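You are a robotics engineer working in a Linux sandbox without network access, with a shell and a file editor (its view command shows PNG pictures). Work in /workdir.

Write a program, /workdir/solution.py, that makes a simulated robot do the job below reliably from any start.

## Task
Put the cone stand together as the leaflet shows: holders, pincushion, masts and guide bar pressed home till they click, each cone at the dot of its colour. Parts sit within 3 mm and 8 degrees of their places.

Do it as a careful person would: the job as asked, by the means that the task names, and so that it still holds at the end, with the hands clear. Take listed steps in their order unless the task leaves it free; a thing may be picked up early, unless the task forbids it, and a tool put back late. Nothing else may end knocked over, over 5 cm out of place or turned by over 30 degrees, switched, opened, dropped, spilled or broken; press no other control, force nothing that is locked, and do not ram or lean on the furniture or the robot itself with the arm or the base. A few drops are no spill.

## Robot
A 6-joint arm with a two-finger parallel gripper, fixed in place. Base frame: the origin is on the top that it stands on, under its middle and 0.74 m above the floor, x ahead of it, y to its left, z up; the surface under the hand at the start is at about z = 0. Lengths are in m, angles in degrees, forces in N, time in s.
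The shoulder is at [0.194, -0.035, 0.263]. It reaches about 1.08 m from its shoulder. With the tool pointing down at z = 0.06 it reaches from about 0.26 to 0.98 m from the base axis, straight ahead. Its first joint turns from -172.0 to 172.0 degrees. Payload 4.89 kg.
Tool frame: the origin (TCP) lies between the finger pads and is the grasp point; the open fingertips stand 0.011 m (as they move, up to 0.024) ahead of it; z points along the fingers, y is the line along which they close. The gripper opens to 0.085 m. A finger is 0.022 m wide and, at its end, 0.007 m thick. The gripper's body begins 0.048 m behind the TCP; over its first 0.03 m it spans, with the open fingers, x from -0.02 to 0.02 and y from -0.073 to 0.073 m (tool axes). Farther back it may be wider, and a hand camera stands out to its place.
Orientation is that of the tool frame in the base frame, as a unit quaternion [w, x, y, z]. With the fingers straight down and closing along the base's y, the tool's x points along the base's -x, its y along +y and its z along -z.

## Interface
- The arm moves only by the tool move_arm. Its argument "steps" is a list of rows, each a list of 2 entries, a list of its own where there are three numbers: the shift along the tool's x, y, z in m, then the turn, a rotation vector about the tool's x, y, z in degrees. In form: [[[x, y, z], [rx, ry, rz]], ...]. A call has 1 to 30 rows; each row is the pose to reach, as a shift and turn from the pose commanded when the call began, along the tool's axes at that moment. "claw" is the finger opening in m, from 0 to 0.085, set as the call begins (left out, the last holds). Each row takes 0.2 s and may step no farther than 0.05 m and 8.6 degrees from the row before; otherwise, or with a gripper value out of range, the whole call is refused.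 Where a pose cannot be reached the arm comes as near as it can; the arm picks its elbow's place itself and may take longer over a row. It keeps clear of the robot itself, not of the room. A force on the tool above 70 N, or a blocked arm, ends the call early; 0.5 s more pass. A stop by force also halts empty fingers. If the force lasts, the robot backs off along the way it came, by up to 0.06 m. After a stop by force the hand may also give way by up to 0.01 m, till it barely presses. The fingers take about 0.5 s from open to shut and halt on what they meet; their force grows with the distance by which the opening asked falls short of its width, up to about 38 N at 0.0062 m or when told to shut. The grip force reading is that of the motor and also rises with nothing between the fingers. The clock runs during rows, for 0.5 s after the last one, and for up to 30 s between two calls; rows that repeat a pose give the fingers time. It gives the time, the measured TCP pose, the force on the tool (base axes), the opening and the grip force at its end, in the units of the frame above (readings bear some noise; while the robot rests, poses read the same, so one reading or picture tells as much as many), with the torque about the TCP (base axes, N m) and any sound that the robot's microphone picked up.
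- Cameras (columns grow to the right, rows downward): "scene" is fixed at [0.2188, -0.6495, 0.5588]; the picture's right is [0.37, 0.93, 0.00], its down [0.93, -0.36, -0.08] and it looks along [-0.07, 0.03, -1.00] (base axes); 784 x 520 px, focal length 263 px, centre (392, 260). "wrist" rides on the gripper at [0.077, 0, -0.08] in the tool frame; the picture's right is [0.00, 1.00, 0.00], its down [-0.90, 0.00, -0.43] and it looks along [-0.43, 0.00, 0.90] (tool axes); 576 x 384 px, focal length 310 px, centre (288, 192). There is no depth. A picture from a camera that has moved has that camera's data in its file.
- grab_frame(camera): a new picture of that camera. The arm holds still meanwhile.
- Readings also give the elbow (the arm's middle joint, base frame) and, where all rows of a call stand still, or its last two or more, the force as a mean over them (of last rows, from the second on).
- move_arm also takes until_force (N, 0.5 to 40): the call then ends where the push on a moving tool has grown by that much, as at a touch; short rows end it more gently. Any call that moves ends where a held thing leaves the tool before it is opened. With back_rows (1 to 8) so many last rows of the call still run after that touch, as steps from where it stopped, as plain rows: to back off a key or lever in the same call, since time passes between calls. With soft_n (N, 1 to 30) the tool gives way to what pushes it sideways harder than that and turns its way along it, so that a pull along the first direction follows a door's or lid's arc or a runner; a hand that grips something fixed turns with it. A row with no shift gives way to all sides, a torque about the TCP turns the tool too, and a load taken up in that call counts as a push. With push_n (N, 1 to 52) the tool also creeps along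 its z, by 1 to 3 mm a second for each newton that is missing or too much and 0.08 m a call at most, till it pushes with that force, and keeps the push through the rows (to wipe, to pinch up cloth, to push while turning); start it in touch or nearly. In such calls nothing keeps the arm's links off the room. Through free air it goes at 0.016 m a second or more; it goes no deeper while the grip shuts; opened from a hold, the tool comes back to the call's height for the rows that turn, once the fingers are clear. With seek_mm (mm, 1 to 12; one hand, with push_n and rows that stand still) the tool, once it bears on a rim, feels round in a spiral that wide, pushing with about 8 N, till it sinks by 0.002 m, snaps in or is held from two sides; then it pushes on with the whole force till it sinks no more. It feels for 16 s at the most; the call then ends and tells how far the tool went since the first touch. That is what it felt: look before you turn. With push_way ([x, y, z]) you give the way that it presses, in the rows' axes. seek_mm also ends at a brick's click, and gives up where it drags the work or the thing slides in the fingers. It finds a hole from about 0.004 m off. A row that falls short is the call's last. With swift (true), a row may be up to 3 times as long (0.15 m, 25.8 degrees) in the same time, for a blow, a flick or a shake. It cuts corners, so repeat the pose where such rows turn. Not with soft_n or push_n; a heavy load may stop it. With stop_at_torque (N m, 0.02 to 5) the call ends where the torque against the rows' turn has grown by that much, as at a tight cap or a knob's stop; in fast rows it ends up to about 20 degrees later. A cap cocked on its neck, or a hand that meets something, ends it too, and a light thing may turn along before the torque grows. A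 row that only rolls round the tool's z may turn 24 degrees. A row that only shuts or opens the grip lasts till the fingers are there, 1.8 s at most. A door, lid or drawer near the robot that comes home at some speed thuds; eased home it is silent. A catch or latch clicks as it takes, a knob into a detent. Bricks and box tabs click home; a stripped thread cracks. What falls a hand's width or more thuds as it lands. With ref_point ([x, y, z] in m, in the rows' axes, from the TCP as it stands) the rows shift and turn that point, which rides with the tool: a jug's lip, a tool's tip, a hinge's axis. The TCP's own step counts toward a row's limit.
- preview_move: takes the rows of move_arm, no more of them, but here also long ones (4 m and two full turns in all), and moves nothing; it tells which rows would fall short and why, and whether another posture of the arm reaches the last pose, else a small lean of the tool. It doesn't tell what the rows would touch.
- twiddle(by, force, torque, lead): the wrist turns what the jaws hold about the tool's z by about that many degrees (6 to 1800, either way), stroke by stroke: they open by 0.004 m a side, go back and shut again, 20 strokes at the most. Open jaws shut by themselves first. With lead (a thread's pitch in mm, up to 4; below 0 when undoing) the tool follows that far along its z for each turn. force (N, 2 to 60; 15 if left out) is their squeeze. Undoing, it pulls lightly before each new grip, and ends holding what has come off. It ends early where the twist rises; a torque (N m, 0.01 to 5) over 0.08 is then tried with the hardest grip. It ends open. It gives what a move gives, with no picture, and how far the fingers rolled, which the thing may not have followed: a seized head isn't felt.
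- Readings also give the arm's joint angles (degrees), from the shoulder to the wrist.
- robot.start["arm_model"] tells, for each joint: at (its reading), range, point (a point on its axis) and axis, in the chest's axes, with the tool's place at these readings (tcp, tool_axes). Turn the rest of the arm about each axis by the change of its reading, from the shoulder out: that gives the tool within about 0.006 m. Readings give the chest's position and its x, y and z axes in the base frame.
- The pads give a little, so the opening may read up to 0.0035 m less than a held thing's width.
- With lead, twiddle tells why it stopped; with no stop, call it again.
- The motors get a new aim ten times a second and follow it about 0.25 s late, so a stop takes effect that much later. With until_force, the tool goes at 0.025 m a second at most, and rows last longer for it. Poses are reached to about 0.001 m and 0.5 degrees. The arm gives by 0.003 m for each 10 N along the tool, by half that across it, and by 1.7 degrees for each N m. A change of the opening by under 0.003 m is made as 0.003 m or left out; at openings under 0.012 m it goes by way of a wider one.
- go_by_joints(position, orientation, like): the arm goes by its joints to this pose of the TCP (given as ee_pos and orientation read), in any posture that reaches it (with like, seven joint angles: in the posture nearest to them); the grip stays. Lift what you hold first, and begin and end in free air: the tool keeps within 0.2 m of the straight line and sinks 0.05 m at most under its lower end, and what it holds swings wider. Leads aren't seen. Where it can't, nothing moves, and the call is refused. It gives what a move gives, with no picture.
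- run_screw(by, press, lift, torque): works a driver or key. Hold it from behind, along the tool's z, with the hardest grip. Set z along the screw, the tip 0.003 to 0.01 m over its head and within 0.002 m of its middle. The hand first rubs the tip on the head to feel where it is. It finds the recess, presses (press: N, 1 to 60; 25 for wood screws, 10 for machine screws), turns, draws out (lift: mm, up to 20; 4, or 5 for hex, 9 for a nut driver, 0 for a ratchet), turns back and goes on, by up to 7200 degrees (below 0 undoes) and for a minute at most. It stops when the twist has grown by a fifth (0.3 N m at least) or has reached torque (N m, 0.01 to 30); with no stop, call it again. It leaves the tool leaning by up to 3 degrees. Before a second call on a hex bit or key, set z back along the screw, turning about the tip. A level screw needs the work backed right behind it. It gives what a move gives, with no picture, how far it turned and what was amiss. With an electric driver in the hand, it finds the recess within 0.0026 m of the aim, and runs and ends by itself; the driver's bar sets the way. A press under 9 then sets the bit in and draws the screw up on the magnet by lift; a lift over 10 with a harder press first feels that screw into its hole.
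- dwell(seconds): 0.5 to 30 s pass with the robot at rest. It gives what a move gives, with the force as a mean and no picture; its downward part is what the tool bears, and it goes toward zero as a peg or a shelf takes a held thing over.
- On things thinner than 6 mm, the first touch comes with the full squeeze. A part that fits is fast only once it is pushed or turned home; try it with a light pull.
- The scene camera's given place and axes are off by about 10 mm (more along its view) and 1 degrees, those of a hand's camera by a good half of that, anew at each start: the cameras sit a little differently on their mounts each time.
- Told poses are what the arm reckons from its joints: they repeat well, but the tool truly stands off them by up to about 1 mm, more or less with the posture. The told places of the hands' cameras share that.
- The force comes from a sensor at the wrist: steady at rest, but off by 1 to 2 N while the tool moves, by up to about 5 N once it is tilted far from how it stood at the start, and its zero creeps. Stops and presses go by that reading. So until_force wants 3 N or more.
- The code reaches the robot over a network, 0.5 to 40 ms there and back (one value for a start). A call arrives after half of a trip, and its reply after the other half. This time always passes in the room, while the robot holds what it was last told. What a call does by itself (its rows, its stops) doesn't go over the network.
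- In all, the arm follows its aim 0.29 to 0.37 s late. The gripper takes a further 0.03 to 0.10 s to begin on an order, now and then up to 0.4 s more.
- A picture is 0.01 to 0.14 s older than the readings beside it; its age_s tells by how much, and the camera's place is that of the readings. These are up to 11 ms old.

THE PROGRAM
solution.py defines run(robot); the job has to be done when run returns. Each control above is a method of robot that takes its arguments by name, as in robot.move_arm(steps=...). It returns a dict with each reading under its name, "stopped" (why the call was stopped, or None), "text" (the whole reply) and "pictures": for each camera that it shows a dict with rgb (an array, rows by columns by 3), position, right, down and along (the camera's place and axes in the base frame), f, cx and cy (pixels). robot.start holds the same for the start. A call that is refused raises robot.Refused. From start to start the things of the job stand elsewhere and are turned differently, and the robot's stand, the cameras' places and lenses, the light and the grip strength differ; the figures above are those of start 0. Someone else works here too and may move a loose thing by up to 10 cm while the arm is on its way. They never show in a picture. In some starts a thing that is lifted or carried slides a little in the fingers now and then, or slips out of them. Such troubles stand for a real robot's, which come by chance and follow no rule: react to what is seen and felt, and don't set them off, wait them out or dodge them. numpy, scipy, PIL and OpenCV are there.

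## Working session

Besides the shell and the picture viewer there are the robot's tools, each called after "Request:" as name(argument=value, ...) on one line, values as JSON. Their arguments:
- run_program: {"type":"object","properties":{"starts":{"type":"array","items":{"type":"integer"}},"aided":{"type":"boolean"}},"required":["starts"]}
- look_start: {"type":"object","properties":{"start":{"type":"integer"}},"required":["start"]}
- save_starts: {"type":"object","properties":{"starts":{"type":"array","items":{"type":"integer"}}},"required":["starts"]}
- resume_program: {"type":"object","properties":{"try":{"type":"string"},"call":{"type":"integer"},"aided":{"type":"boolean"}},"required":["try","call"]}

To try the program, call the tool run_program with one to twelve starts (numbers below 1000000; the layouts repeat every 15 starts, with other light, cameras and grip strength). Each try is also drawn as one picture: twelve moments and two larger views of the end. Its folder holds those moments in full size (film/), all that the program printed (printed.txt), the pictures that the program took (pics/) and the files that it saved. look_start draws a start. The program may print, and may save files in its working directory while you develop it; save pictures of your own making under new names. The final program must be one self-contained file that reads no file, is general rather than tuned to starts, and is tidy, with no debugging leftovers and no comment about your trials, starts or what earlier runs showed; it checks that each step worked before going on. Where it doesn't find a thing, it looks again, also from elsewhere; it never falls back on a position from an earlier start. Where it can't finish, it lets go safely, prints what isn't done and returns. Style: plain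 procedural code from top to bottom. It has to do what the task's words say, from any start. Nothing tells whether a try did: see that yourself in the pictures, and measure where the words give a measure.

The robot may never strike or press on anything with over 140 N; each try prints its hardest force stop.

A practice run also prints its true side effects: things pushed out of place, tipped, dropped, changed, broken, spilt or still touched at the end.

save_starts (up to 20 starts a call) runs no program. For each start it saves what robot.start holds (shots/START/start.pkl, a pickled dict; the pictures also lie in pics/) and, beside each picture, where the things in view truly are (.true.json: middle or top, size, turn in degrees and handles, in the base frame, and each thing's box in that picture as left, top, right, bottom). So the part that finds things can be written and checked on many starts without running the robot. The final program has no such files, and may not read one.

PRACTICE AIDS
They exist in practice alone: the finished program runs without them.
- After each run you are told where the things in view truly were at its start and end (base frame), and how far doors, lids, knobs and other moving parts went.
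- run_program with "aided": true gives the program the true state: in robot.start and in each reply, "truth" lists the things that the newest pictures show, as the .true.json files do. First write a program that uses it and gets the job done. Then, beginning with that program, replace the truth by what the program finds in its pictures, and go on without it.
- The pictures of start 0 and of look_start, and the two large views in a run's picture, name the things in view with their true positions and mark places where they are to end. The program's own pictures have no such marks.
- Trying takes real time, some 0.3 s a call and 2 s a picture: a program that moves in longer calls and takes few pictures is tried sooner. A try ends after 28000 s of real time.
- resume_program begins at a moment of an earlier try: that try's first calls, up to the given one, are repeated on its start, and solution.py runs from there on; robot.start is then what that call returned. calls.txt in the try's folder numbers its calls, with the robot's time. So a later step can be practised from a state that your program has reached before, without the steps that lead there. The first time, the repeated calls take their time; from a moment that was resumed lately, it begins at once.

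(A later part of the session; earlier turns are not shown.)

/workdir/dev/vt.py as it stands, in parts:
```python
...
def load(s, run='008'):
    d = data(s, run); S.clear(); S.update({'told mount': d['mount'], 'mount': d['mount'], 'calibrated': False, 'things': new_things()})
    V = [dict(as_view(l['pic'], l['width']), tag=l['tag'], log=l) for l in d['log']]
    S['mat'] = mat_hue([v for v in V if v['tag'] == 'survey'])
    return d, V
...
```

```bash
cd /workdir/dev && cat m5_look.py vz.py vt.py
```

```text
# ---------------------------------------------------------------- looking around

def look():
    return as_view(S['robot'].grab_frame(camera='wrist')['pictures']['wrist'], S['width'])


def named(name):
    return next(thing for thing in S['things'] if thing['name'] == name)


def loose_parts():
    return [thing for thing in S['things'] if thing['shape'] in PARTS and 'seat' not in thing and thing is not S['held']]


def note_table(views):
    """Take the table to be what the mat spans in these views, and in earlier ones."""
    spots = grid([-1.3, -1.3], [1.3, 1.3], 0.01)
    like = np.array([pick_pixels(colour_map(view, 'mat'), project(view, spots), np.nan) for view in views], np.float32)
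    votes = np.nansum(like, 0) / (np.isfinite(like).sum(0) + 0.01)
    mat = cv2.morphologyEx((votes > 0.5).astype(np.uint8), cv2.MORPH_OPEN, np.ones((2, 2), np.uint8))
    count, labels, stats, _ = cv2.connectedComponentsWithStats(cv2.dilate(mat, np.ones((5, 5), np.uint8)))
    if count < 2:
        raise Trouble('the table is not in sight')
    points = spots[(labels == 1 + stats[1:, cv2.CC_STAT_AREA].argmax()) & (mat > 0)][:, :2]
    S['table'], S['table box'] = ConvexHull(points).equations, np.array([points.min(0), points.max(0)])


def view_pose(target, azimuth, elevation, distance):
    """Tool poses from which the hand's camera looks at the target, along this azimuth and this far down."""
    R = turn('z', azimuth) @ turn('y', elevation + angle(S['mount'][:3, 2], UP) - 90) @ DOWN
    offset = S['mount'][:3, 3] + S['mount'][:3, 2] * distance[:, None]
    return pose(target - (R @ offset[..., None])[..., 0], R)


def would_see(T, points, thing=None):
    """Which points the hand's camera would show with the tool at T."""
    return in_sight(dict(S['first view'], tool=T), points, thing)


def survey(near=None, radius=1.3, most=10):
    """Take pictures from above till each place on the table, or near a point on it, is in two or three of them."""
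    spots = grid(*(S['table box'] + [[-0.04], [0.04]]), 0.04).reshape(-1, 3) + 0.03 * UP
    spots = spots[(inside_table(spots) > -0.05) & (distance_to(named('robot stand'), spots) > 0.02)]
    if near is not None:
        spots = spots[np.argsort(np.linalg.norm(spots - near, axis=1))[:int(np.pi * (radius / 0.04) ** 2)]]
    rng = S['rng']
    T = view_pose(spots[rng.integers(len(spots), size=700)], rng.uniform(0, 360, 700), rng.uniform(60, 85, 700), np.full(700, 0.45))
    T[:, 2, 3] = 0.36 if near is None else 0.28
    T = T[(clearance(T, S['width'], [S['held']], load_points()) > 0.03) & in_reach(T, 8)][:150]
    lens = (T @ S['mount'])[:, :3, 3]
    seen = np.array([would_see(t, spots) for t in T]).reshape(len(T), -1) * (np.linalg.norm(spots - lens[:, None], axis=2) < 0.62)
    chosen, count = [], np.zeros(len(spots))
    while len(chosen) < min(most, len(T)) and (len(chosen) < 3 or (count < 2)[seen.any(0)].mean() > 0.02):
        fresh = np.min([np.linalg.norm(lens - lens[k], axis=1) for k in chosen] + [np.full(len(T), 0.15)], 0)
        chosen.append(np.argmax(seen @ 0.3 ** count * fresh))
        count += seen[chosen[-1]]
    views = []
    while chosen:
        k = min(chosen, key=lambda k: effort(T[k]))
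        chosen.remove(k)
        if visit(T[k]):
            views.append(look())
    if not views:
        raise Trouble('there is no place to look from')
    return views


def close_views(target, points, thing, count, distance):
    """Take pictures of a thing's points from near by, each from another side."""
    azimuth, elevation, far = np.array(list(itertools.product(np.arange(0, 360, 20) + S['rng'].uniform(0, 20), (82, 66, 52), (1, 1.25, 1.6)))).T
    T = view_pose(target, azimuth, elevation, far * distance)
    good = (clearance(T, S['width'], [S['held']], load_points()) > 0.02) & in_reach(T, 6)
    T, far = T[good], far[good]
    merit = np.array([would_see(t, points, thing).mean() for t in T]) - 0.3 * far
    rays = unit((T @ S['mount'])[:, :3, 3] - target)
    views, apart, turned = [], np.full(len(T), 45.), np.full(len(T), 90.)
    while len(views) < count and (merit > -1).any():
        k = np.argmax(merit + apart / 60 + (count > 2) * turned / 200 - 0.15 * effort(T))
        merit[k] = -9
        if visit(T[k]):
            views.append(look())
            apart = np.minimum(apart, np.degrees(np.arccos((rays @ rays[k]).clip(-1, 1))))
            turned = np.minimum(turned, np.degrees(np.arccos((T[:, :3, 0] @ T[k, :3, 0]).clip(-1, 1))))
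    if not views:
        raise Trouble('there is no place to look from')
    return views


def base_marks():
    return np.array([(x, DOT_Y, PLATE_TOP) for x in PIN_X] + [SLOT_SEAT, ROUND_SEAT])


def move_with_base():
    for thing in S['things']:
        if 'seat' in thing:
            thing['T'] = named('base')['T'] @ thing['seat']


def measure_base(views):
    """Find the base in these views, then measure it from near by. The first time this also gives the camera's true place."""
    base, last = named('base'), named('base')['T']
    for thing in S['things']:
        if 'seat' in thing:
            thing['T'] = None
    found = locate(base, views) > 0.2
    if not found:
        base['T'] = last
    elif last is not None and base['T'][:3, 0] @ last[:3, 0] < 0:
        base['T'] = base['T'] @ pose([0, 0, 0], turn('z', 180))
    if base['T'] is not None:
        move_with_base()
    if not found:
        raise Trouble('the base is not in sight')
    both_ways = np.vstack([base_marks(), base_marks() * [-1, -1, 1]]) + 0.002 * UP
    close = close_views(apply(base['T'], PLATE_TOP * UP), apply(base['T'], both_ways), base, 3 if S['calibrated'] else 6, 0.25)
    mount = [] if S['calibrated'] else [8, 8, 8, 1, 1, 1]
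    fit(base, views + close, (25, 16, 10, 6, 4), [20, 20, 2, 0.01, 0.01, 8] + mount, wanted=['solids'])
    either = [dict(base, T=base['T'] @ pose([0, 0, 0], turn('z', flip))) for flip in (0, 180)]
    base['T'] = None
    base['T'] = max(either, key=lambda guess: support(guess, close, ['marks']))['T']
    move_with_base()
    fit(base, close, (5, 3, 2, 2), [5, 5, 1, 0.01, 0.01, 2] + mount, wanted=['marks'])
    move_with_base()
    if support(base, close, ['marks']) < 0.35:
        raise Trouble('the marks on the base were not made out')
    return close


def dot_colours(views):
    """The colours of the base's dots, in the order of the pins."""
    base, hues = named('base'), []
    for dot in apply(base['T'], base_marks()[:4]):
        places = [(view, np.rint(project(view, dot)).astype(int)) for view in views if in_sight(view, dot[None], base)[0]]
        if not places:
            raise Trouble('a dot on the base was not seen')
        hues.append(np.median([hue_of(view['rgb'][v - 1:v + 2, u - 1:u + 2].mean((0, 1))) for view, (u, v) in places], 0))

    def agreement(hue, colour):
        white = np.mean(COLOURS['white'][0], 1)
        return unit((hue - white)[:2]) @ unit((np.mean(COLOURS[colour][0], 1) - white)[:2])

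    return max(itertools.permutations(CONE_COLOURS), key=lambda order: sum(map(agreement, hues, order)))


def learn_table(scene):
    """Find the table, the leaflet, the base, the parts and their boards."""
    S['mat'] = mat_hue([scene])
    note_table([scene])
    views = survey()
    S['mat'] = mat_hue(views)
    note_table(views)
    leaflet = named('leaflet')
    if not locate(leaflet, views):
        views += survey()
        locate(leaflet, views)
    close = measure_base(views)
    S['dots'], S['calibrated'] = dot_colours(close), True
    for view in views + close + [S['first view']]:
        view.update(clear=clear_of_fingers(view, OPEN), maps={})
    note_table(views + close)
    if leaflet['T'] is not None:
        settle(leaflet, views, (14, 10, 6))
    for thing in loose_parts():
        locate(thing, views + close)
    boards = [thing for thing in S['things'] if thing['name'] == 'board' and locate(thing, views)]
    masts = [middle(thing) for thing in others() if thing['shape'] in ('lower mast', 'upper mast', 'guide bar')]
    if boards and masts:
        board = min(boards, key=lambda board: np.linalg.norm(middle(board) - np.median(masts, 0)))
        board['shape'] = 'mast board'
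        settle(board, views, (10, 6, 4))


def refresh(views, place):
    """Bring the loose parts around a place up to date with new views."""
    for thing in loose_parts():
        last = thing['T']
        if last is None:
            locate(thing, views, place, 0.15, 2)
            continue
        centre = middle(thing)
        good = [view for view in views if in_sight(view, centre[None], thing)[0]]
        if len(good) > 1 and np.linalg.norm(centre - place) < 0.18 and not locate(thing, good, centre, 0.02, 1):
            if not locate(thing, views, centre, 0.13, 2):
                thing['T'] = last


def study(part):
    """Measure a loose part and its neighbours from near by; search for it where it has gone."""
    for radius in (0, 0.16, 0.3, 1.3, 1.3):
        if radius:
            views = survey(part.get('seen') if radius < 1 else None, radius, 4 if radius < 1 else 10)
            part['T'] = None
            for thing in sorted(loose_parts(), key=lambda thing: thing['T'] is None):
                if thing['T'] is None:
                    locate(thing, views, part.get('seen') if radius < 1 else None, radius + 0.05, 6)
        if part['T'] is None:
            continue
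        part['seen'] = middle(part)
        views = close_views(part['seen'], apply(part['T'], skin(part['shape'], 0.02)), part, 2, 0.25 if part['shape'] == 'guide bar' else 0.2)
        refresh(views, part['seen'])
        if locate(part, views, middle(part), 0.02, 2) > 0.4 and np.linalg.norm(middle(part) - part['seen']) < 0.03:
            return
        if part['T'] is not None and np.linalg.norm(middle(part) - part['seen']) >= 0.03:
            raise Trouble(f"the {part['name']} has been moved")
    raise Trouble(f"the {part['name']} cannot be found")
import numpy as np, cv2, pickle, json
def cam_of(p): return np.array(p['position'], float), np.array([p['right'], p['down'], p['along']], float), p['f'], p['cx'], p['cy']
def proj(p, X):
    o, R, f, cx, cy = cam_of(p); c = (np.asarray(X, float) - o) @ R.T
    return c[..., :2] / c[..., 2:] * f + [cx, cy]
def back(p, uv, z):
    o, R, f, cx, cy = cam_of(p); d = np.array([(uv[0] - cx) / f, (uv[1] - cy) / f, 1]) @ R
    return o + d * (z - o[2]) / d[2]
def ortho(p, z, x0, x1, y0, y1, res):
    X, Y = np.meshgrid(np.arange(x0, x1, res), np.arange(y1, y0, -res))
    uv = proj(p, np.dstack([X, Y, np.full_like(X, z)])).astype(np.float32) - .5
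    return cv2.remap(p['rgb'], uv[..., 0], uv[..., 1], cv2.INTER_CUBIC)
def start(s): return pickle.load(open(f'/workdir/shots/{s}/start.pkl', 'rb'))
def save(n, im): cv2.imwrite(f'/workdir/tmp/{n}.png', np.ascontiguousarray(im[..., ::-1]))
def tile(ims, cols):
    h = max(i.shape[0] for i in ims); w = max(i.shape[1] for i in ims)
    W = np.zeros((h * ((len(ims) + cols - 1) // cols), w * cols, 3), np.uint8)
    for k, i in enumerate(ims): W[k // cols * h:k // cols * h + i.shape[0], k % cols * w:k % cols * w + i.shape[1]] = i
    return W
import glob
def data(s, run='008'): return pickle.load(open(f'/workdir/runs/{run}_start{s}/data.pkl', 'rb'))
STARTS = [0, 1, 3, 6, 7, 12, 13, 14]
def plot(sets, xr, yr, size=(560, 420), title=''):
    im = np.full((size[1], size[0], 3), 255, np.uint8)
    for k in range(1, 10):
        x, y = size[0] * k // 10, size[1] * k // 10
        im[:, x] = im[y] = 230
        cv2.putText(im, '%.3g' % (xr[0] + (xr[1] - xr[0]) * k / 10), (x - 12, size[1] - 4), 0, 0.35, (0, 0, 0)); cv2.putText(im, '%.3g' % (yr[1] - (yr[1] - yr[0]) * k / 10), (2, y + 3), 0, 0.35, (0, 0, 0))
    for X, Y, c in sets:
        for x, y in zip(X, Y):
            if np.isfinite(x + y): cv2.circle(im, (int((x - xr[0]) / (xr[1] - xr[0]) * size[0]), int((yr[1] - y) / (yr[1] - yr[0]) * size[1])), 2, c, -1)
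    cv2.putText(im, title, (40, 14), 0, 0.5, (0, 0, 0))
    return im
from vz import *
import time
for f in ('m1_geom', 'm2_shapes', 'm3_arm', 'm4_vision'): exec(open('/workdir/dev/%s.py' % f).read())
np.set_printoptions(suppress=True, linewidth=200)
def new_things():
    T = [dict(name=n, shape=n, T=None) for n in ('leaflet', 'base', 'mast board', 'cone board')]
    T += [dict(name=c + ' cone', shape='cone', colour=c, T=None) for c in CONE_COLOURS]
    T += [dict(name=n, shape=n, T=None) for n in ('pincushion', 'lower mast', 'upper mast') + ('holder',) * 4 + ('guide bar',)]
    return [dict(name='robot stand', shape='robot stand', T=np.eye(4))] + T
def load(s, run='008'):
    d = data(s, run); S.clear(); S.update({'told mount': d['mount'], 'mount': d['mount'], 'calibrated': False, 'things': new_things()})
    V = [dict(as_view(l['pic'], l['width']), tag=l['tag'], log=l) for l in d['log']]
    S['mat'] = mat_hue([v for v in V if v['tag'] == 'survey'])
    return d, V
def table_from(views):
    spots = grid([-1.2, -1.2], [1.2, 1.2], 0.01)
    like = np.array([pick_pixels(colour_map(v, 'mat'), project(v, spots), np.nan) for v in views], np.float32)
    m = cv2.morphologyEx((np.nansum(like, 0) > 0.5).astype(np.uint8), cv2.MORPH_OPEN, np.ones((2, 2), np.uint8))
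    n, lab, st, _ = cv2.connectedComponentsWithStats(cv2.dilate(m, np.ones((5, 5), np.uint8)))
    p = spots[(lab == 1 + st[1:, 4].argmax()) & (m > 0)][:, :2]
    S['table'] = ConvexHull(p).equations; S['table box'] = np.array([p.min(0), p.max(0)])
def draw(view, things, k=1, box=None):
    im = view['rgb'].astype(np.uint8).copy()
    ed = cv2.morphologyEx(view['clear'].astype(np.uint8), cv2.MORPH_GRADIENT, np.ones((2, 2), np.uint8)) > 0; im[ed] = (0, 255, 255)
    x0, y0 = 0, 0
    if box is not None:
        x0, y0, h = box; k = k / h
        im = cv2.warpAffine(im, np.array([[k, 0, -k * x0 + (k - 1) / 2], [0, k, -k * y0 + (k - 1) / 2]]), (int(k * h + .5),) * 2, flags=cv2.INTER_CUBIC)
    else: im = cv2.resize(im, None, fx=k, fy=k, interpolation=cv2.INTER_CUBIC)
    for t in things:
        if t['T'] is None or t['shape'] == 'robot stand': continue
        pts, nr, uv, sure, off = edges(view, t, 3, ('solids', 'marks'))
        for p, q, o in zip(project(view, apply(t['T'], pts)), sure, off):
            g = q * np.exp(-(o / 1.5) ** 2)
            x, y = ((p - [x0, y0] + 0.5) * k - 0.5).round().astype(int)
            if 0 <= x < im.shape[1] - 1 and 0 <= y < im.shape[0] - 1: im[y:y + 2, x:x + 2] = (255, 0, 255) if g < 0.3 else (0, 255, 0)
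    return im
def zoom(view, t, size=330, things=None):
    c = middle(t); u = project(view, c); z = apply(inverse(camera(view)), c)[2]; h = bounds(t['shape'])[2] * 2.3 * view['f'] / z
    return draw(view, things or [t], size, (u[0] - h / 2, u[1] - h / 2, h))
def tname(t): return {'holder': 'cone holder', 'cone': t.get('colour', '') + ' overlock', 'base': 'stand base'}.get(t['shape'], t['shape'])
def compare(t, truth):
    c = [u for u in truth if tname(t) in u['name']]
    if t['T'] is None or not c: return 'none'
    u = min(c, key=lambda u: np.linalg.norm(middle(t) - u['centre']))
    s = 'err %s tilt %.1f/%d' % (np.round((middle(t) - u['centre']) * 1000, 1), tilt_of(t['T']), u['tilt'])
    if not is_round(t['shape']): s += ' yaw %.1f' % ((heading(t['T'][:3, 0]) - u['yaw'] + 90) % 180 - 90)
    return s
def thing(n): return [t for t in S['things'] if t['name'] == n][0]
def ready(s):
    cal = pickle.load(open('/workdir/tmp/cal.pkl', 'rb')); found = pickle.load(open('/workdir/tmp/found.pkl', 'rb'))
    d, V = load(s); S['mount'] = cal[s][0]; S['calibrated'] = True
    V = [dict(as_view(l['pic'], l['width']), tag=l['tag'], log=l) for l in d['log']]; table_from(V[:8])
    for t, T in zip(S['things'], found[s]): t['T'] = T
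    return d, V
def ortho_of(view, T, xr, yr, res):
    X, Y = np.meshgrid(np.arange(*xr, res), np.arange(yr[1], yr[0], -res))
    uv = project(view, apply(T, np.dstack([X, Y, 0 * X]))).astype(np.float32)
    return np.clip(cv2.remap(view['rgb'], uv, None, cv2.INTER_CUBIC), 0, 255)
```

View /workdir/start0/pics/000_scene.png

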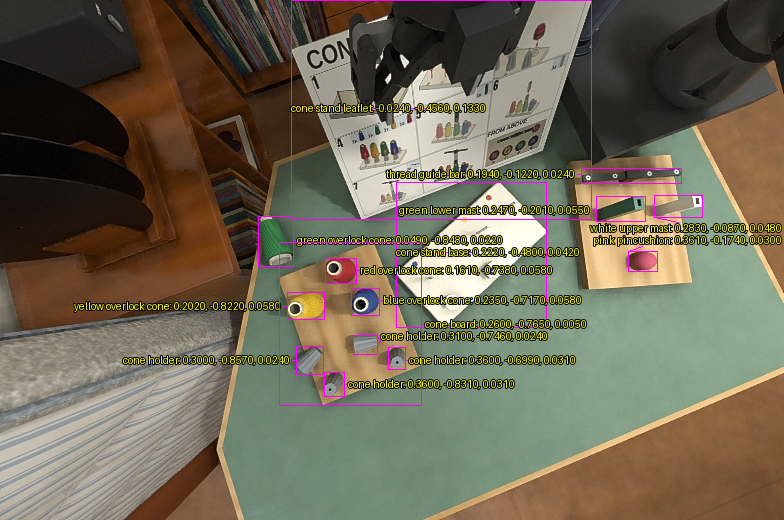

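```bash
cd /workdir && ls . runs tmp shots/0 shots/0/pics | head -150; cat dev/e5.py; python3 -c "
import json
d=json.load(open('shots/0/pics/000_scene.true.json'))
print(json.dumps(d)[:3000])"
```

```text
.:
dev
pics
runs
shots
solution.py
start0
tmp

runs:
002_start1
003_start0
004_start0
005_start1
006_start1
007_start0
007_start1
007_start14
008_start0
008_start1
008_start12
008_start13
008_start14
008_start3
008_start6
008_start7
009_start0
010_start0
011_start0

shots/0:
pics
start.pkl

shots/0/pics:
000_scene.json
000_scene.png
000_scene.true.json
000_wrist.json
000_wrist.png
000_wrist.true.json

tmp:
a.png
b.png
c.png
cal.pkl
found.pkl
px.pkl
sc0.png
sc1.png
sc2.png
sc3.png


def say(tag, r=None):
    r = r or S['reply']
    extra = [l for l in r['text'].split('\n') if not any(l.startswith(k) for k in ('time_s', 'ee_pos', 'orientation', 'wrist_', 'grip_w', 'grasp_f', 'joint a', 'elbow', 'chest', 'truth'))]
    print(tag, 't', r['time_s'], np.round(r['ee_pos'], 4).tolist(), 'F', np.round(r['wrist_force'], 1).tolist(), 'M', np.round(r['wrist_torque'], 2).tolist(), 'w', r['grip_width'], r['stopped'], extra)

def raw(way, **o):
    r = note(S['robot'].move_arm(steps=as_rows(way), **o))
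    S['aim'] = S['at'] if r['stopped'] or 'push_n' in o or 'soft_n' in o else way[-1]
    return r

def shot():
    S['robot'].grab_frame(camera='wrist')

def run(robot):
    note(robot.start)
    S.update(robot=robot, aim=S['at'], held=None, opening=OPEN, things=[])
    S['mount'] = inverse(S['at']) @ camera_pose(robot.start['pictures']['wrist'])
    tr = robot.start['truth']
    b = [t for t in tr if 'base' in t['name']][0]
    B = pose([*b['centre'][:2], 0], turn('z', b['yaw']))
    def go(T, claw=None):
        a = shifted(S['aim'], UP * (max(0.19, S["aim"][2, 3] if S["aim"][2, 3] < 0.28 else 0) - S['aim'][2, 3])); c = shifted(T, UP * max(0.19 - T[2, 3], 0.02))
        follow(np.concatenate([line(S['aim'], a), line(a, c), line(c, T)]), **({} if claw is None else dict(claw=claw)))
    def pick(c, z, yaw, claw=0.05):
        T = pose([c[0], c[1], z], turn('z', yaw) @ DOWN)
        go(T, claw); raw([T] * 3, claw=0); say('grip')
    def down(d, **o):
        n = int(abs(d) / 0.01) + 1
        return raw([shifted(S['aim'], -UP * d * (k + 1) / n) for k in range(n)], **o)
    def let_go():
        raw([S['aim']] * 3, claw=S['width'] + 0.012); say('open'); down(-0.08); shot()
    yaw = b["yaw"]; follow(line(S["aim"], shifted(S["aim"], [0.15, -0.05, 0])))
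    hs = [t for t in tr if t['name'] == 'cone holder' and t['tilt'] == 0]
    for k, (h, off) in enumerate(zip(hs, (0, 0.003))):
        pick(h['centre'], 0.009 + 0.034, yaw)
        go(pose(apply(B, [PIN_X[k] + off, PIN_Y, PIN_TOP + 0.034 + 0.01]), turn('z', yaw) @ DOWN)); say('above'); shot()
        down(0.08, until_force=5); say('lower')
        if k == 0: print(S['reply']['text'][:900]); print([k for k in S['reply']])
        robot.dwell(seconds=0.5); raw([S['aim']] * 2); say('still')
        if S['at'][2, 3] > 0.1:
            raw([S['aim']] * 3, push_n=8, seek_mm=5); say('seek'); print(S['reply']['text'][:900])
            down(0.07, until_force=5); say('lower')
        for f in (10, 20, 30, 45):
            raw([S['aim']] * 4, push_n=f); say('push %d' % f)
        let_go()
    p = [t for t in tr if 'pincushion' in t['name']][0]
    pick(p['centre'], 0.019 + 0.02, yaw, 0.06)
    go(pose(apply(B, np.add(ROUND_SEAT, [0, 0, 0.02 + 0.02])), turn('z', yaw) @ DOWN)); say('above'); shot()
    down(0.025, until_force=5); say('lower')
    for f in (10, 20, 30, 45):
        raw([S['aim']] * 4, push_n=f); say('push %d' % f)
    let_go()
    p = [t for t in tr if 'red' in t['name']][0]
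    pick(p['centre'], 0.009 + 0.075, yaw, 0.07)
    go(pose(apply(B, [PIN_X[0], PIN_Y, PIN_TOP + 0.075 + 0.01]), turn('z', yaw) @ DOWN)); say('above'); shot()
    down(0.08, until_force=4); say('lower')
    let_go()
    z = SLOT_SEAT[2]
    for name, hgt, zg in (('lower mast', 0.085, 0.07), ('upper mast', 0.07, 0.055), ('guide bar', 0, 0.017)):
        p = [t for t in tr if name in t['name']][0]
        y0 = p['yaw'] - (180 if p['yaw'] > 90 else 0)
        if 'bar' in name: y0 = p['yaw'] - 180
        pick(p['centre'], 0.019 + zg, y0, 0.04)
        go(pose(apply(B, [0, 0.048, z + zg + 0.02]), turn('z', yaw) @ DOWN)); say('above %.4f' % (z + zg)); shot()
        down(0.025, until_force=5); say('lower')
        if S['at'][2, 3] > z + zg + 0.009:
            raw([S['aim']] * 3, push_n=8, seek_mm=5); say('seek')
        for f in (10, 20, 30, 45):
            raw([S['aim']] * 4, push_n=f); say('push %d' % f)
        let_go(); z += hgt
    robot.grab_frame(camera='scene')
{"time_s": 0.0, "things": [{"name": "cone stand base", "centre": [0.222, -0.48, 0.042], "size": [0.29, 0.145, 0.084], "yaw": -69.0, "tilt": 0, "foot_top_z": [0.0, 0.084], "box": [396, 182, 546, 327]}, {"name": "red overlock cone", "centre": [0.161, -0.738, 0.058], "size": [0.052, 0.052, 0.098], "yaw": 78.0, "tilt": 0, "foot_top_z": [0.009, 0.107], "box": [325, 258, 356, 283]}, {"name": "yellow overlock cone", "centre": [0.202, -0.822, 0.058], "size": [0.052, 0.052, 0.098], "yaw": 157.0, "tilt": 0, "foot_top_z": [0.009, 0.107], "box": [287, 292, 324, 319]}, {"name": "green overlock cone", "centre": [0.049, -0.848, 0.022], "size": [0.052, 0.052, 0.098], "yaw": 93.0, "tilt": 96, "foot_top_z": [-0.013, 0.056], "box": [258, 216, 293, 266]}, {"name": "blue overlock cone", "centre": [0.235, -0.717, 0.058], "size": [0.052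, 0.052, 0.098], "yaw": 180.0, "tilt": 0, "foot_top_z": [0.009, 0.107], "box": [351, 288, 379, 315]}, {"name": "cone holder", "centre": [0.36, -0.831, 0.031], "size": [0.034, 0.034, 0.044], "yaw": -180.0, "tilt": 0, "foot_top_z": [0.009, 0.053], "box": [324, 372, 344, 396]}, {"name": "cone holder", "centre": [0.36, -0.699, 0.031], "size": [0.034, 0.034, 0.044], "yaw": 180.0, "tilt": 0, "foot_top_z": [0.009, 0.053], "box": [388, 347, 405, 369]}, {"name": "cone holder", "centre": [0.3, -0.857, 0.024], "size": [0.034, 0.034, 0.044], "yaw": 61.0, "tilt": 98, "foot_top_z": [0.001, 0.046], "box": [296, 346, 323, 374]}, {"name": "cone holder", "centre": [0.31, -0.746, 0.024], "size": [0.034, 0.034, 0.044], "yaw": 80.0, "tilt": 99, "foot_top_z": [0.004, 0.044], "box": [353, 335, 377, 354]}, {"name": "green lower mast", "centre": [0.247, -0.201, 0.055], "size": [0.024, 0.018, 0.098], "yaw": 163.0, "tilt": 0, "foot_top_z": [0.006, 0.104], "box": [596, 196, 645, 221]}, {"name": "white upper mast", "centre": [0.283, -0.087, 0.048], "size": [0.021, 0.015, 0.083], "yaw": 163.0, "tilt": 0, "foot_top_z": [0.006, 0.089], "box": [654, 195, 702, 217]}, {"name": "thread guide bar", "centre": [0.194, -0.122, 0.024], "size": [0.2, 0.018, 0.035], "yaw": 73.0, "tilt": 0, "foot_top_z": [0.006, 0.041], "box": [581, 168, 681, 183]}, {"name": "pink pincushion", "centre": [0.361, -0.174, 0.03], "size": [0.038, 0.038, 0.041], "yaw": 163.0, "tilt": 0, "foot_top_z": [0.009, 0.05], "box": [628, 251, 657, 271]}, {"name": "cone stand leaflet", "centre": [-0.024, -0.456, 0.133], "size": [0.42, 0.193, 0.265], "yaw": 90.0, "tilt": 0, "foot_top_z": [0.0, 0.265], "box": [291, 0, 591, 219]}, {"name": "cone board", "centre": [0.26, -0.765, 0.005], "size": [0.21, 0.27, 0.009], "yaw": 90.0, "tilt": 0, "foot_top_z":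 [0.0, 0.009], "box": [279, 242, 421, 405]}]}
```

```bash
cd /workdir && python3 -c "
import json,pickle
for s in range(15):
    th={}
    L=[]
    for c in ('scene','wrist'):
        for t in json.load(open(f'shots/{s}/pics/000_{c}.true.json'))['things']:
            k=(t['name'],tuple(t['centre']))
            if k not in th: th[k]=t
    o=[]
    for t in th.values():
        n=t['name'].replace('cone stand ','').replace(' overlock cone','').replace('cone holder','H').replace('thread guide ','').replace('pink ','').replace('green lower','lo').replace('white upper','up')
        o.append('%s(%.2f,%.2f,%.0f,y%d%s)'%(n,*t['centre'][:2],t['centre'][2]*1000,t['yaw'],',t%d'%t['tilt'] if t['tilt'] else ''))
    print(s,len(o),' '.join(o))
"; cat dev/t3.py dev/t6.py; cat runs/010_start0/printed.txt | cut -c1-230 | head -80
```

```text
0 15 base(0.22,-0.48,42,y-69) red(0.16,-0.74,58,y78) yellow(0.20,-0.82,58,y157) green(0.05,-0.85,22,y93,t96) blue(0.23,-0.72,58,y180) H(0.36,-0.83,31,y-180) H(0.36,-0.70,31,y180) H(0.30,-0.86,24,y61,t98) H(0.31,-0.75,24,y80,t99) lo mast(0.25,-0.20,55,y163) up mast(0.28,-0.09,48,y163) bar(0.19,-0.12,24,y73) pincushion(0.36,-0.17,30,y163) leaflet(-0.02,-0.46,133,y90) cone board(0.26,-0.77,5,y90)
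1 15 base(0.47,0.23,42,y-128) red(0.23,0.39,58,y90) yellow(0.15,0.31,58,y-16) green(0.14,0.39,58,y90) blue(0.27,0.30,58,y-81) H(0.06,0.20,18,y-141,t110) H(0.28,0.20,24,y120,t98) H(0.01,0.27,15,y29,t99) H(0.17,0.23,24,y141,t99) lo mast(0.72,0.32,55,y95) up mast(0.84,0.33,48,y95) bar(0.77,0.40,24,y5) pincushion(0.74,0.12,21,y-136) leaflet(0.41,0.56,133,y-4) mast board(0.78,0.31,10,y5)
2 15 base(0.31,-0.48,42,y-40) red(0.16,-0.72,58,y180) yellow(0.23,-0.81,58,y180) green(0.16,-0.81,58,y180) blue(0.23,-0.69,58,y-93) H(0.36,-0.82,24,y54,t99) H(0.35,-0.75,24,y134,t99) H(0.30,-0.83,31,y180) H(0.30,-0.70,31,y180) lo mast(0.23,-0.26,55,y175) up mast(0.24,-0.14,48,y175) bar(0.16,-0.19,24,y85) pincushion(0.44,-0.21,21,y-105) leaflet(-0.01,-0.48,133,y90) cone board(0.26,-0.77,5,y90)
3 16 base(0.33,-0.47,42,y142) red(0.16,-0.72,58,y180) yellow(0.20,-0.94,22,y-2,t96) green(0.14,-0.79,58,y-31) blue(0.23,-0.72,58,y180) H(0.36,-0.83,31,y180) H(0.36,-0.70,31,y180) H(0.30,-0.83,31,y180) H(0.32,-0.76,24,y-97,t99) lo mast(0.24,-0.23,55,y179) up mast(0.24,-0.11,48,y179) bar(0.17,-0.17,24,y89) pincushion(0.43,-0.20,21,y130) leaflet(-0.02,-0.51,133,y89) vinyl record(-0.06,-1.14,168,y180,t89) vinyl record(-0.11,-1.14,168,y180,t89)
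4 15 base(0.33,-0.47,42,y10) red(0.16,-0.72,58,y180) yellow(0.23,-0.81,58,y180) green(0.13,-0.83,58,y-61) blue(0.23,-0.69,58,y82) H(0.35,-0.85,24,y-99,t99) H(0.35,-0.77,24,y24,t99) H(0.30,-0.83,31,y180) H(0.30,-0.70,31,y-180) lo mast(0.23,-0.24,55,y176) up mast(0.24,-0.12,48,y176) bar(0.16,-0.18,24,y86) pincushion(0.43,-0.17,21,y-79) leaflet(-0.01,-0.52,133,y89) mast board(0.25,-0.18,10,y86)
5 15 base(0.30,-0.46,42,y32) red(0.16,-0.72,58,y-180) yellow(0.23,-0.81,58,y-180) green(0.05,-0.84,22,y-93,t96) blue(0.23,-0.72,58,y-180) H(0.34,-0.76,24,y100,t99) H(0.36,-0.70,31,y-180) H(0.29,-0.85,24,y-116,t99) H(0.30,-0.70,31,y-180) lo mast(0.26,-0.23,55,y-175) up mast(0.24,-0.11,48,y-175) bar(0.18,-0.17,24,y95) pincushion(0.35,-0.16,30,y-175) leaflet(-0.02,-0.50,133,y90) cone board(0.26,-0.77,5,y90)
6 14 base(0.30,-0.47,42,y-148) red(0.16,-0.72,58,y180) yellow(0.23,-0.81,58,y180) green(0.09,-0.92,22,y-12,t96) blue(0.23,-0.72,58,y180) H(0.35,-0.86,24,y164,t99) H(0.35,-0.73,24,y157,t99) H(0.30,-0.83,31,y180) H(0.30,-0.70,31,y180) lo mast(0.25,-0.25,55,y176) up mast(0.26,-0.13,48,y176) bar(0.18,-0.18,24,y86) pincushion(0.50,-0.22,20,y73,t117) mast board(0.27,-0.19,10,y86)
7 15 base(0.34,-0.51,42,y29) red(0.16,-0.72,58,y-180) yellow(0.27,-0.85,58,y-95) green(0.18,-0.86,58,y157) blue(0.23,-0.72,58,y-180) H(0.35,-0.75,24,y158,t99) H(0.39,-0.68,24,y-42,t99) H(0.35,-0.89,19,y-27,t84) H(0.30,-0.70,31,y-180) lo mast(0.28,-0.23,55,y-164) up mast(0.24,-0.12,48,y-164) bar(0.19,-0.19,24,y106) pincushion(0.43,-0.15,20,y30,t37) leaflet(-0.01,-0.50,133,y88) cone board(0.26,-0.77,5,y90)
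8 15 base(0.20,-0.47,42,y97) red(0.16,-0.72,58,y180) yellow(0.21,-0.84,58,y20) green(0.13,-0.81,58,y-99) blue(0.23,-0.72,58,y180) H(0.36,-0.86,24,y36,t98) H(0.39,-0.66,24,y115,t98) H(0.30,-0.84,24,y69,t99) H(0.31,-0.72,24,y-139,t99) lo mast(0.24,-0.25,55,y-179) up mast(0.24,-0.13,48,y-179) bar(0.16,-0.19,24,y91) pincushion(0.43,-0.20,21,y167) mast board(0.25,-0.19,10,y91) leaflet(-0.02,-0.48,133,y92)
9 14 base(0.20,-0.49,42,y95) red(0.16,-0.72,58,y180) yellow(0.23,-0.81,58,y180) green(0.14,-0.84,58,y68) blue(0.23,-0.72,58,y180) H(0.36,-0.83,31,y180) H(0.35,-0.71,24,y-18,t99) H(0.30,-0.83,31,y180) H(0.30,-0.70,31,y180) lo mast(0.25,-0.21,55,y165) up mast(0.28,-0.09,48,y165) bar(0.19,-0.13,24,y75) pincushion(0.36,-0.18,30,y165) mast board(0.28,-0.15,10,y75)
10 15 base(0.30,-0.42,42,y-6) red(0.16,-0.72,58,y180) yellow(0.23,-0.81,58,y180) green(0.08,-0.92,21,y-66,t100) blue(0.23,-0.72,58,y180) H(0.36,-0.83,31,y180) H(0.36,-0.70,31,y180) H(0.29,-0.89,19,y-82,t83) H(0.30,-0.70,31,y180) lo mast(0.24,-0.26,55,y-180) up mast(0.24,-0.14,48,y-180) bar(0.17,-0.20,24,y90) pincushion(0.34,-0.20,30,y-180) mast board(0.26,-0.20,10,y90) leaflet(-0.01,-0.48,133,y90)
11 13 base(0.43,0.24,42,y-77) red(0.23,0.39,58,y90) yellow(0.14,0.32,58,y90) green(0.13,0.41,58,y-108) blue(0.23,0.32,58,y90) H(0.12,0.19,31,y90) H(0.28,0.17,24,y-57,t99) H(0.12,0.25,31,y90) H(0.22,0.24,24,y-1,t99) lo mast(0.73,0.31,55,y96) up mast(0.85,0.33,48,y96) bar(0.78,0.39,24,y6) pincushion(0.79,0.11,21,y91)
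12 14 base(0.28,-0.47,42,y85) red(0.16,-0.69,58,y81) yellow(0.23,-0.81,58,y-180) green(0.16,-0.83,58,y-65) blue(0.23,-0.70,58,y-168) H(0.36,-0.83,31,y-180) H(0.37,-0.68,24,y92,t99) H(0.30,-0.86,24,y31,t99) H(0.31,-0.75,24,y62,t99) lo mast(0.23,-0.23,55,y-180) up mast(0.23,-0.10,48,y-180) bar(0.16,-0.17,24,y90) pincushion(0.42,-0.18,21,y93) mast board(0.25,-0.17,10,y90)
13 14 base(0.34,-0.44,42,y170) red(0.16,-0.72,58,y180) yellow(0.22,-0.95,22,y-153,t96) green(0.14,-0.83,58,y140) blue(0.23,-0.72,58,y180) H(0.36,-0.83,31,y180) H(0.36,-0.67,24,y-150,t98) H(0.28,-0.96,15,y69,t99) H(0.33,-0.75,24,y-4,t99) lo mast(0.24,-0.25,55,y180) up mast(0.24,-0.13,48,y180) bar(0.17,-0.19,24,y90) pincushion(0.43,-0.22,21,y-145) leaflet(-0.02,-0.49,133,y90)
14 15 base(0.31,-0.47,42,y175) red(0.16,-0.72,58,y-180) yellow(0.23,-0.81,58,y-180) green(0.06,-0.81,22,y-90,t96) blue(0.16,-0.60,22,y-164,t96) H(0.36,-0.83,31,y-180) H(0.37,-0.67,24,y-146,t99) H(0.31,-0.82,24,y-1,t99) H(0.27,-0.74,24,y-154,t99) lo mast(0.26,-0.23,55,y-177) up mast(0.25,-0.11,48,y-177) bar(0.18,-0.17,24,y93) pincushion(0.47,-0.14,21,y114,t156) leaflet(-0.01,-0.50,133,y92) cone board(0.26,-0.77,5,y90)
from vt import *
import sys
cal = pickle.load(open('/workdir/tmp/cal.pkl', 'rb')); res = {}
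for s in [int(a) for a in sys.argv[1:]] or STARTS:
    d, V = load(s); S['mount'] = cal[s][0]; S['calibrated'] = True
    V = [dict(as_view(l['pic'], l['width']), tag=l['tag'], log=l) for l in d['log']]
    sv = [v for v in V if v['tag'] in ('survey', 'base')]; table_from(sv[:8])
    thing('base')['T'], thing('leaflet')['T'] = cal[s][1:]
    for t in S['things'][3:]:
        t0 = time.time(); q = locate(t, sv if t['shape'] in PARTS else sv[:8])
        c = compare(t, d['truth'])
        if t['shape'] in PARTS and (q < 0.45 or c == 'none' or max(abs(float(x)) for x in c[5:c.index(']')].split()) > 5): print(s, '%-11s' % t['name'], '%.2f' % q, compare(t, d['truth']), '%.1f s' % (time.time() - t0))
    res[s] = [t['T'] for t in S['things']]
if len(res) > 3: pickle.dump(res, open('/workdir/tmp/found.pkl', 'wb'))
save('a', tile([draw(v, S['things'], 1.15) for v in [sv[k] for k in (0, 1, 5, 6)]], 2))
from vt import *
E = {}
for s in STARTS:
    d, V = ready(s)
    for t in S['things']:
        if t['shape'] not in PARTS or t['T'] is None: continue
        c = [v for v in V[14:] if np.linalg.norm(project(v, middle(t)) - v['centre']) < 40 and tname(t) in v['tag']][:2]
        if len(c) < 2: continue
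        t0 = time.time(); q = locate(t, c, middle(t), 0.04, 2); r = compare(t, d['truth'])
        if r == 'none': print(s, t['name'], 'LOST'); continue
        e = [float(x) for x in r[5:r.index(']')].split()]
        u = min([u for u in d['truth'] if tname(t) in u['name']], key=lambda u: np.linalg.norm(middle(t) - u['centre']))
        E.setdefault(t['shape'], []).append(e + [q, time.time() - t0, tilt_of(t['T']) - u['tilt']])
        if max(np.abs(e)) > 1.7 or q < 0.5 or abs(tilt_of(t['T']) - u['tilt']) > 2.5: print(s, t['name'], '%.2f' % q, r)
for k, e in E.items(): print(k, len(e), 'mean', np.round(np.mean(e, 0), 2), 'sd', np.round(np.std(e, 0), 2))
grip t 8.5 [0.3604, -0.8308, 0.0431] F [-0.8, 0.8, -0.4] M [-0.15, -0.13, -0.01] w 0.0324 None ['mean force: [-0.81, 0.88, -0.48]', "joints allow a turn about the tool's z of: [180.0, -160.0]"]
above t 13.0 [0.1642, -0.391, 0.1283] F [-1.4, 1.2, -1.3] M [-0.17, -0.21, 0.01] w 0.0324 None ["joints allow a turn about the tool's z of: [200.0, -150.0]"]
lower t 15.8 [0.1647, -0.3912, 0.0811] F [-0.6, 0.2, -6.7] M [-0.11, -0.14, 0.0] w 0.0324 stopped in row 7: the force on the tool changed by as much as was asked; the commanded pose now lies on the row's line, as far along as the 
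time_s: 15.8
ee_pos: [0.1647, -0.3912, 0.0811]
orientation: [0.001, 0.566, 0.825, 0.001]
wrist_force: [-0.6, 0.2, -6.7]
wrist_torque: [-0.11, -0.14, 0.0]
grip_width: 0.0324
grasp_force: 37.8
joint angles: [-94.4, 14.7, 0.0, 138.9, 153.5, 89.8, -25.6]
elbow: [0.0589, -0.1079, 0.6739]
joints allow a turn about the tool's z of: [200.0, -150.0]
chest position: [0.0001, 0.0001, 0.2631]
chest axes: [[1.0, 0.0, 0.0], [0.0, 1.0, 0.0001], [0.0, -0.0001, 1.0]]
stopped in row 7: the force on the tool changed by as much as was asked; the commanded pose now lies on the row's line, as far along as the tool got
['stopped', 'text', 'time_s', 'ee_pos', 'orientation', 'wrist_force', 'wrist_torque', 'grip_width', 'grasp_force', 'joint angles', 'elbow', "joints allow a turn about the tool's z of", 'chest position', 'chest axes', 'stopped in r
still t 17.9 [0.1648, -0.3911, 0.0835] F [-0.6, 1.7, 0.6] M [-0.12, -0.15, -0.01] w 0.0324 None ['mean force: [-0.52, 2.06, 0.59]', "joints allow a turn about the tool's z of: [200.0, -150.0]"]
push 10 t 19.3 [0.1646, -0.3911, 0.0819] F [-0.8, 3.6, 9.0] M [-0.09, -0.19, 0.0] w 0.0324 None ['mean force: [-0.82, 3.13, 7.4]', "joints allow a turn about the tool's z of: [200.0, -150.0]"]
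push 20 t 20.8 [0.1649, -0.3909, 0.075] F [-0.5, 5.0, 13.4] M [-0.09, -0.14, 0.0] w 0.0324 None ['mean force: [-0.63, 4.1, 9.74]', "joints allow a turn about the tool's z of: [200.0, -150.0]"]
push 30 t 22.2 [0.1648, -0.3912, 0.0736] F [-0.3, 8.4, 28.6] M [-0.01, -0.14, 0.0] w 0.0324 None ['mean force: [-0.36, 7.84, 25.84]', "joints allow a turn about the tool's z of: [200.0, -150.0]"]
push 45 t 23.7 [0.1647, -0.391, 0.0557] F [-0.1, 6.7, 22.5] M [-0.12, -0.25, 0.12] w 0.0324 None ['mean force: [-0.28, 5.87, 19.4]', "joints allow a turn about the tool's z of: [200.0, -150.0]", 'heard: snap']
open t 25.6 [0.1647, -0.391, 0.0557] F [-0.2, 1.5, -0.1] M [-0.21, -0.05, 0.02] w 0.0447 None ['mean force: [-0.22, 1.46, -0.17]', "joints allow a turn about the tool's z of: [200.0, -150.0]"]
time_s: 31.9
ee_pos: [0.3588, -0.6997, 0.0337]
orientation: [-0.003, 0.566, 0.825, 0.002]
wrist_force: [-0.6, 0.9, -0.5]
wrist_torque: [-0.12, -0.11, 0.04]
grip_width: 0.0501
grasp_force: 0.1
joint angles: [-77.0, 53.3, 0.0, 74.5, 127.5, 90.1, -8.1]
elbow: [0.1441, -0.3311, 0.517]
joints allow a turn about the tool's z of: [180.0, -160.0]
chest position: [0.0001, 0.0001, 0.2631]
chest axes: [[1.0, 0.0, 0.0], [0.0, 1.0, 0.0], [0.0, 0.0, 1.0]]
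grip t 33.8 [0.3601, -0.6986, 0.0432] F [-0.1, 1.1, -1.2] M [-0.16, -0.01, 0.01] w 0.0339 None ['mean force: [-0.22, 1.07, -1.14]', "joints allow a turn about the tool's z of: [180.0, -160.0]"]
above t 37.2 [0.191, -0.4572, 0.1269] F [-0.8, 1.0, -0.9] M [-0.16, -0.13, 0.01] w 0.0339 None ["joints allow a turn about the tool's z of: [190.0, -150.0]"]
lower t 38.9 [0.1911, -0.4571, 0.1092] F [-0.9, 0.5, 0.2] M [-0.13, -0.18, 0.02] w 0.0339 stopped in row 3: the force on the tool changed by as much as was asked; the commanded pose now lies on the row's line, as far along as the 
still t 41.0 [0.1911, -0.4571, 0.1093] F [-0.9, 1.0, -0.4] M [-0.14, -0.16, 0.02] w 0.0339 None ['mean force: [-1.11, 0.83, -0.4]', "joints allow a turn about the tool's z of: [190.0, -150.0]"]
seek t 46.9 [0.1891, -0.4551, 0.1014] F [-1.0, 0.4, -0.4] M [-0.16, -0.11, 0.01] w 0.0339 stopped in row 3: it sank and bears again, or is held from two sides; the commanded pose is now the measured one ['mean force: [-1.36, 1.86,
time_s: 46.9
ee_pos: [0.1891, -0.4551, 0.1014]
orientation: [0.003, 0.57, 0.822, -0.005]
wrist_force: [-1.0, 0.4, -0.4]
mean force: [-1.36, 1.86, 6.27]
wrist_torque: [-0.16, -0.11, 0.01]
grip_width: 0.0339
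grasp_force: 37.7
joint angles: [-90.6, 18.0, 0.0, 127.9, 146.6, 90.0, -21.1]
elbow: [0.066, -0.1309, 0.6669]
joints allow a turn about the tool's z of: [190.0, -150.0]
the tool went since the first touch: [-0.002, 0.0022, -0.0076]
chest position: [0.0001, 0.0001, 0.2631]
chest axes: [[1.0, 0.0, 0.0], [0.0, 1.0, 0.0], [0.0, 0.0, 1.0]]
stopped in row 3: it sank and bears again, or is held from two sides; the commanded pose is now the measured one
lower t 47.9 [0.1891, -0.4552, 0.1014] F [-0.6, 0.4, -0.4] M [-0.12, -0.1, 0.01] w 0.0339 stopped in row 1: the force on the tool changed by as much as was asked; the commanded pose now lies on the row's line, as far along as the 
push 10 t 49.3 [0.1891, -0.4552, 0.1014] F [-0.6, 3.2, 7.5] M [-0.1, -0.08, 0.01] w 0.0339 None ['mean force: [-0.64, 3.43, 8.86]', "joints allow a turn about the tool's z of: [190.0, -150.0]"]
push 20 t 50.8 [0.1891, -0.4551, 0.0878] F [-0.7, 1.4, 0.2] M [-0.19, -0.07, 0.03] w 0.0339 None ['mean force: [-0.77, 1.92, 2.92]', "joints allow a turn about the tool's z of: [190.0, -150.0]"]
push 30 t 52.2 [0.1892, -0.4552, 0.0667] F [-1.1, 2.2, 5.7] M [-0.04, -0.14, 0.0] w 0.0339 None ['mean force: [-0.66, 1.46, 3.06]', "joints allow a turn about the tool's z of: [190.0, -150.0]"]
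push 45 t 53.7 [0.1889, -0.4554, 0.0482] F [-1.5, 4.2, 11.2] M [-0.07, -0.26, 0.01] w 0.0339 None ['mean force: [-0.81, 4.44, 12.12]', "joints allow a turn about the tool's z of: [190.0, -150.0]", 'heard: snap']
open t 55.5 [0.1889, -0.4553, 0.048] F [-1.2, 1.0, -0.6] M [-0.14, -0.21, 0.01] w 0.0465 None ['mean force: [-1.28, 0.89, -0.63]', "joints allow a turn about the tool's z of: [190.0, -150.0]"]
grip t 64.3 [0.3609, -0.1733, 0.0415] F [-5.4, 5.5, 25.9] M [0.02, 0.03, 0.02] w 0.0375 None ['mean force: [-4.53, 5.31, 23.23]', "joints allow a turn about the tool's z of: [150.0, -190.0]"]
above t 68.5 [0.2995, -0.5578, 0.0676] F [-1.1, 0.8, -0.8] M [-0.11, -0.18, 0.0] w 0.0375 None ["joints allow a turn about the tool's z of: [180.0, -160.0]"]
lower t 69.9 [0.2982, -0.5577, 0.0556] F [-1.8, 2.9, -1.7] M [-0.29, -0.03, 0.02] w 0.0375 stopped in row 3: the force on the tool changed by as much as was asked; the commanded pose now lies on the row's line, as far along as the
push 10 t 71.3 [0.2983, -0.5577, 0.0556] F [-4.6, 7.4, 9.9] M [-0.25, 0.1, 0.02] w 0.0375 None ['mean force: [-4.47, 7.31, 9.66]', "joints allow a turn about the tool's z of: [180.0, -160.0]"]
push 20 t 72.8 [0.2984, -0.5577, 0.0556] F [-5.4, 10.5, 19.4] M [-0.17, 0.12, 0.03] w 0.0375 None ['mean force: [-5.21, 9.88, 17.82]', "joints allow a turn about the tool's z of: [180.0, -160.0]"]
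push 30 t 74.2 [0.2987, -0.5586, 0.0538] F [-5.8, 10.9, 25.9] M [-0.01, -0.03, -0.12] w 0.0375 None ['mean force: [-5.88, 11.05, 25.32]', "joints allow a turn about the tool's z of: [180.0, -160.0]"]
push 45 t 75.7 [0.2995, -0.5609, 0.0447] F [5.5, 7.4, 35.9] M [0.22, 0.52, -0.03] w 0.0372 None ['mean force: [-3.58, 7.12, 31.61]', "joints allow a turn about the tool's z of: [180.0, -160.0]", 'heard: pop']
open t 78.0 [0.2998, -0.561, 0.0446] F [-1.2, 0.9, -1.0] M [-0.13, -0.19, 0.01] w 0.0495 None ['mean force: [-1.15, 0.76, -0.9]', "joints allow a turn about the tool's z of: [180.0, -160.0]", 'heard: snap']
time_s: 83.3
ee_pos: [0.1607, -0.7346, 0.0693]
orientation: [0.0, 0.566, 0.825, -0.002]
wrist_force: [-1.2, 1.7, -0.3]
wrist_torque: [-0.26, -0.17, 0.01]
grip_width: 0.0699
grasp_force: 0.0
joint angles: [-92.6, 48.0, 0.0, 79.1, 127.3, 90.2, -23.6]
elbow: [0.053, -0.316, 0.5469]
joints allow a turn about the tool's z of: [190.0, -150.0]
chest position: [0.0001, 0.0001, 0.2631]
```

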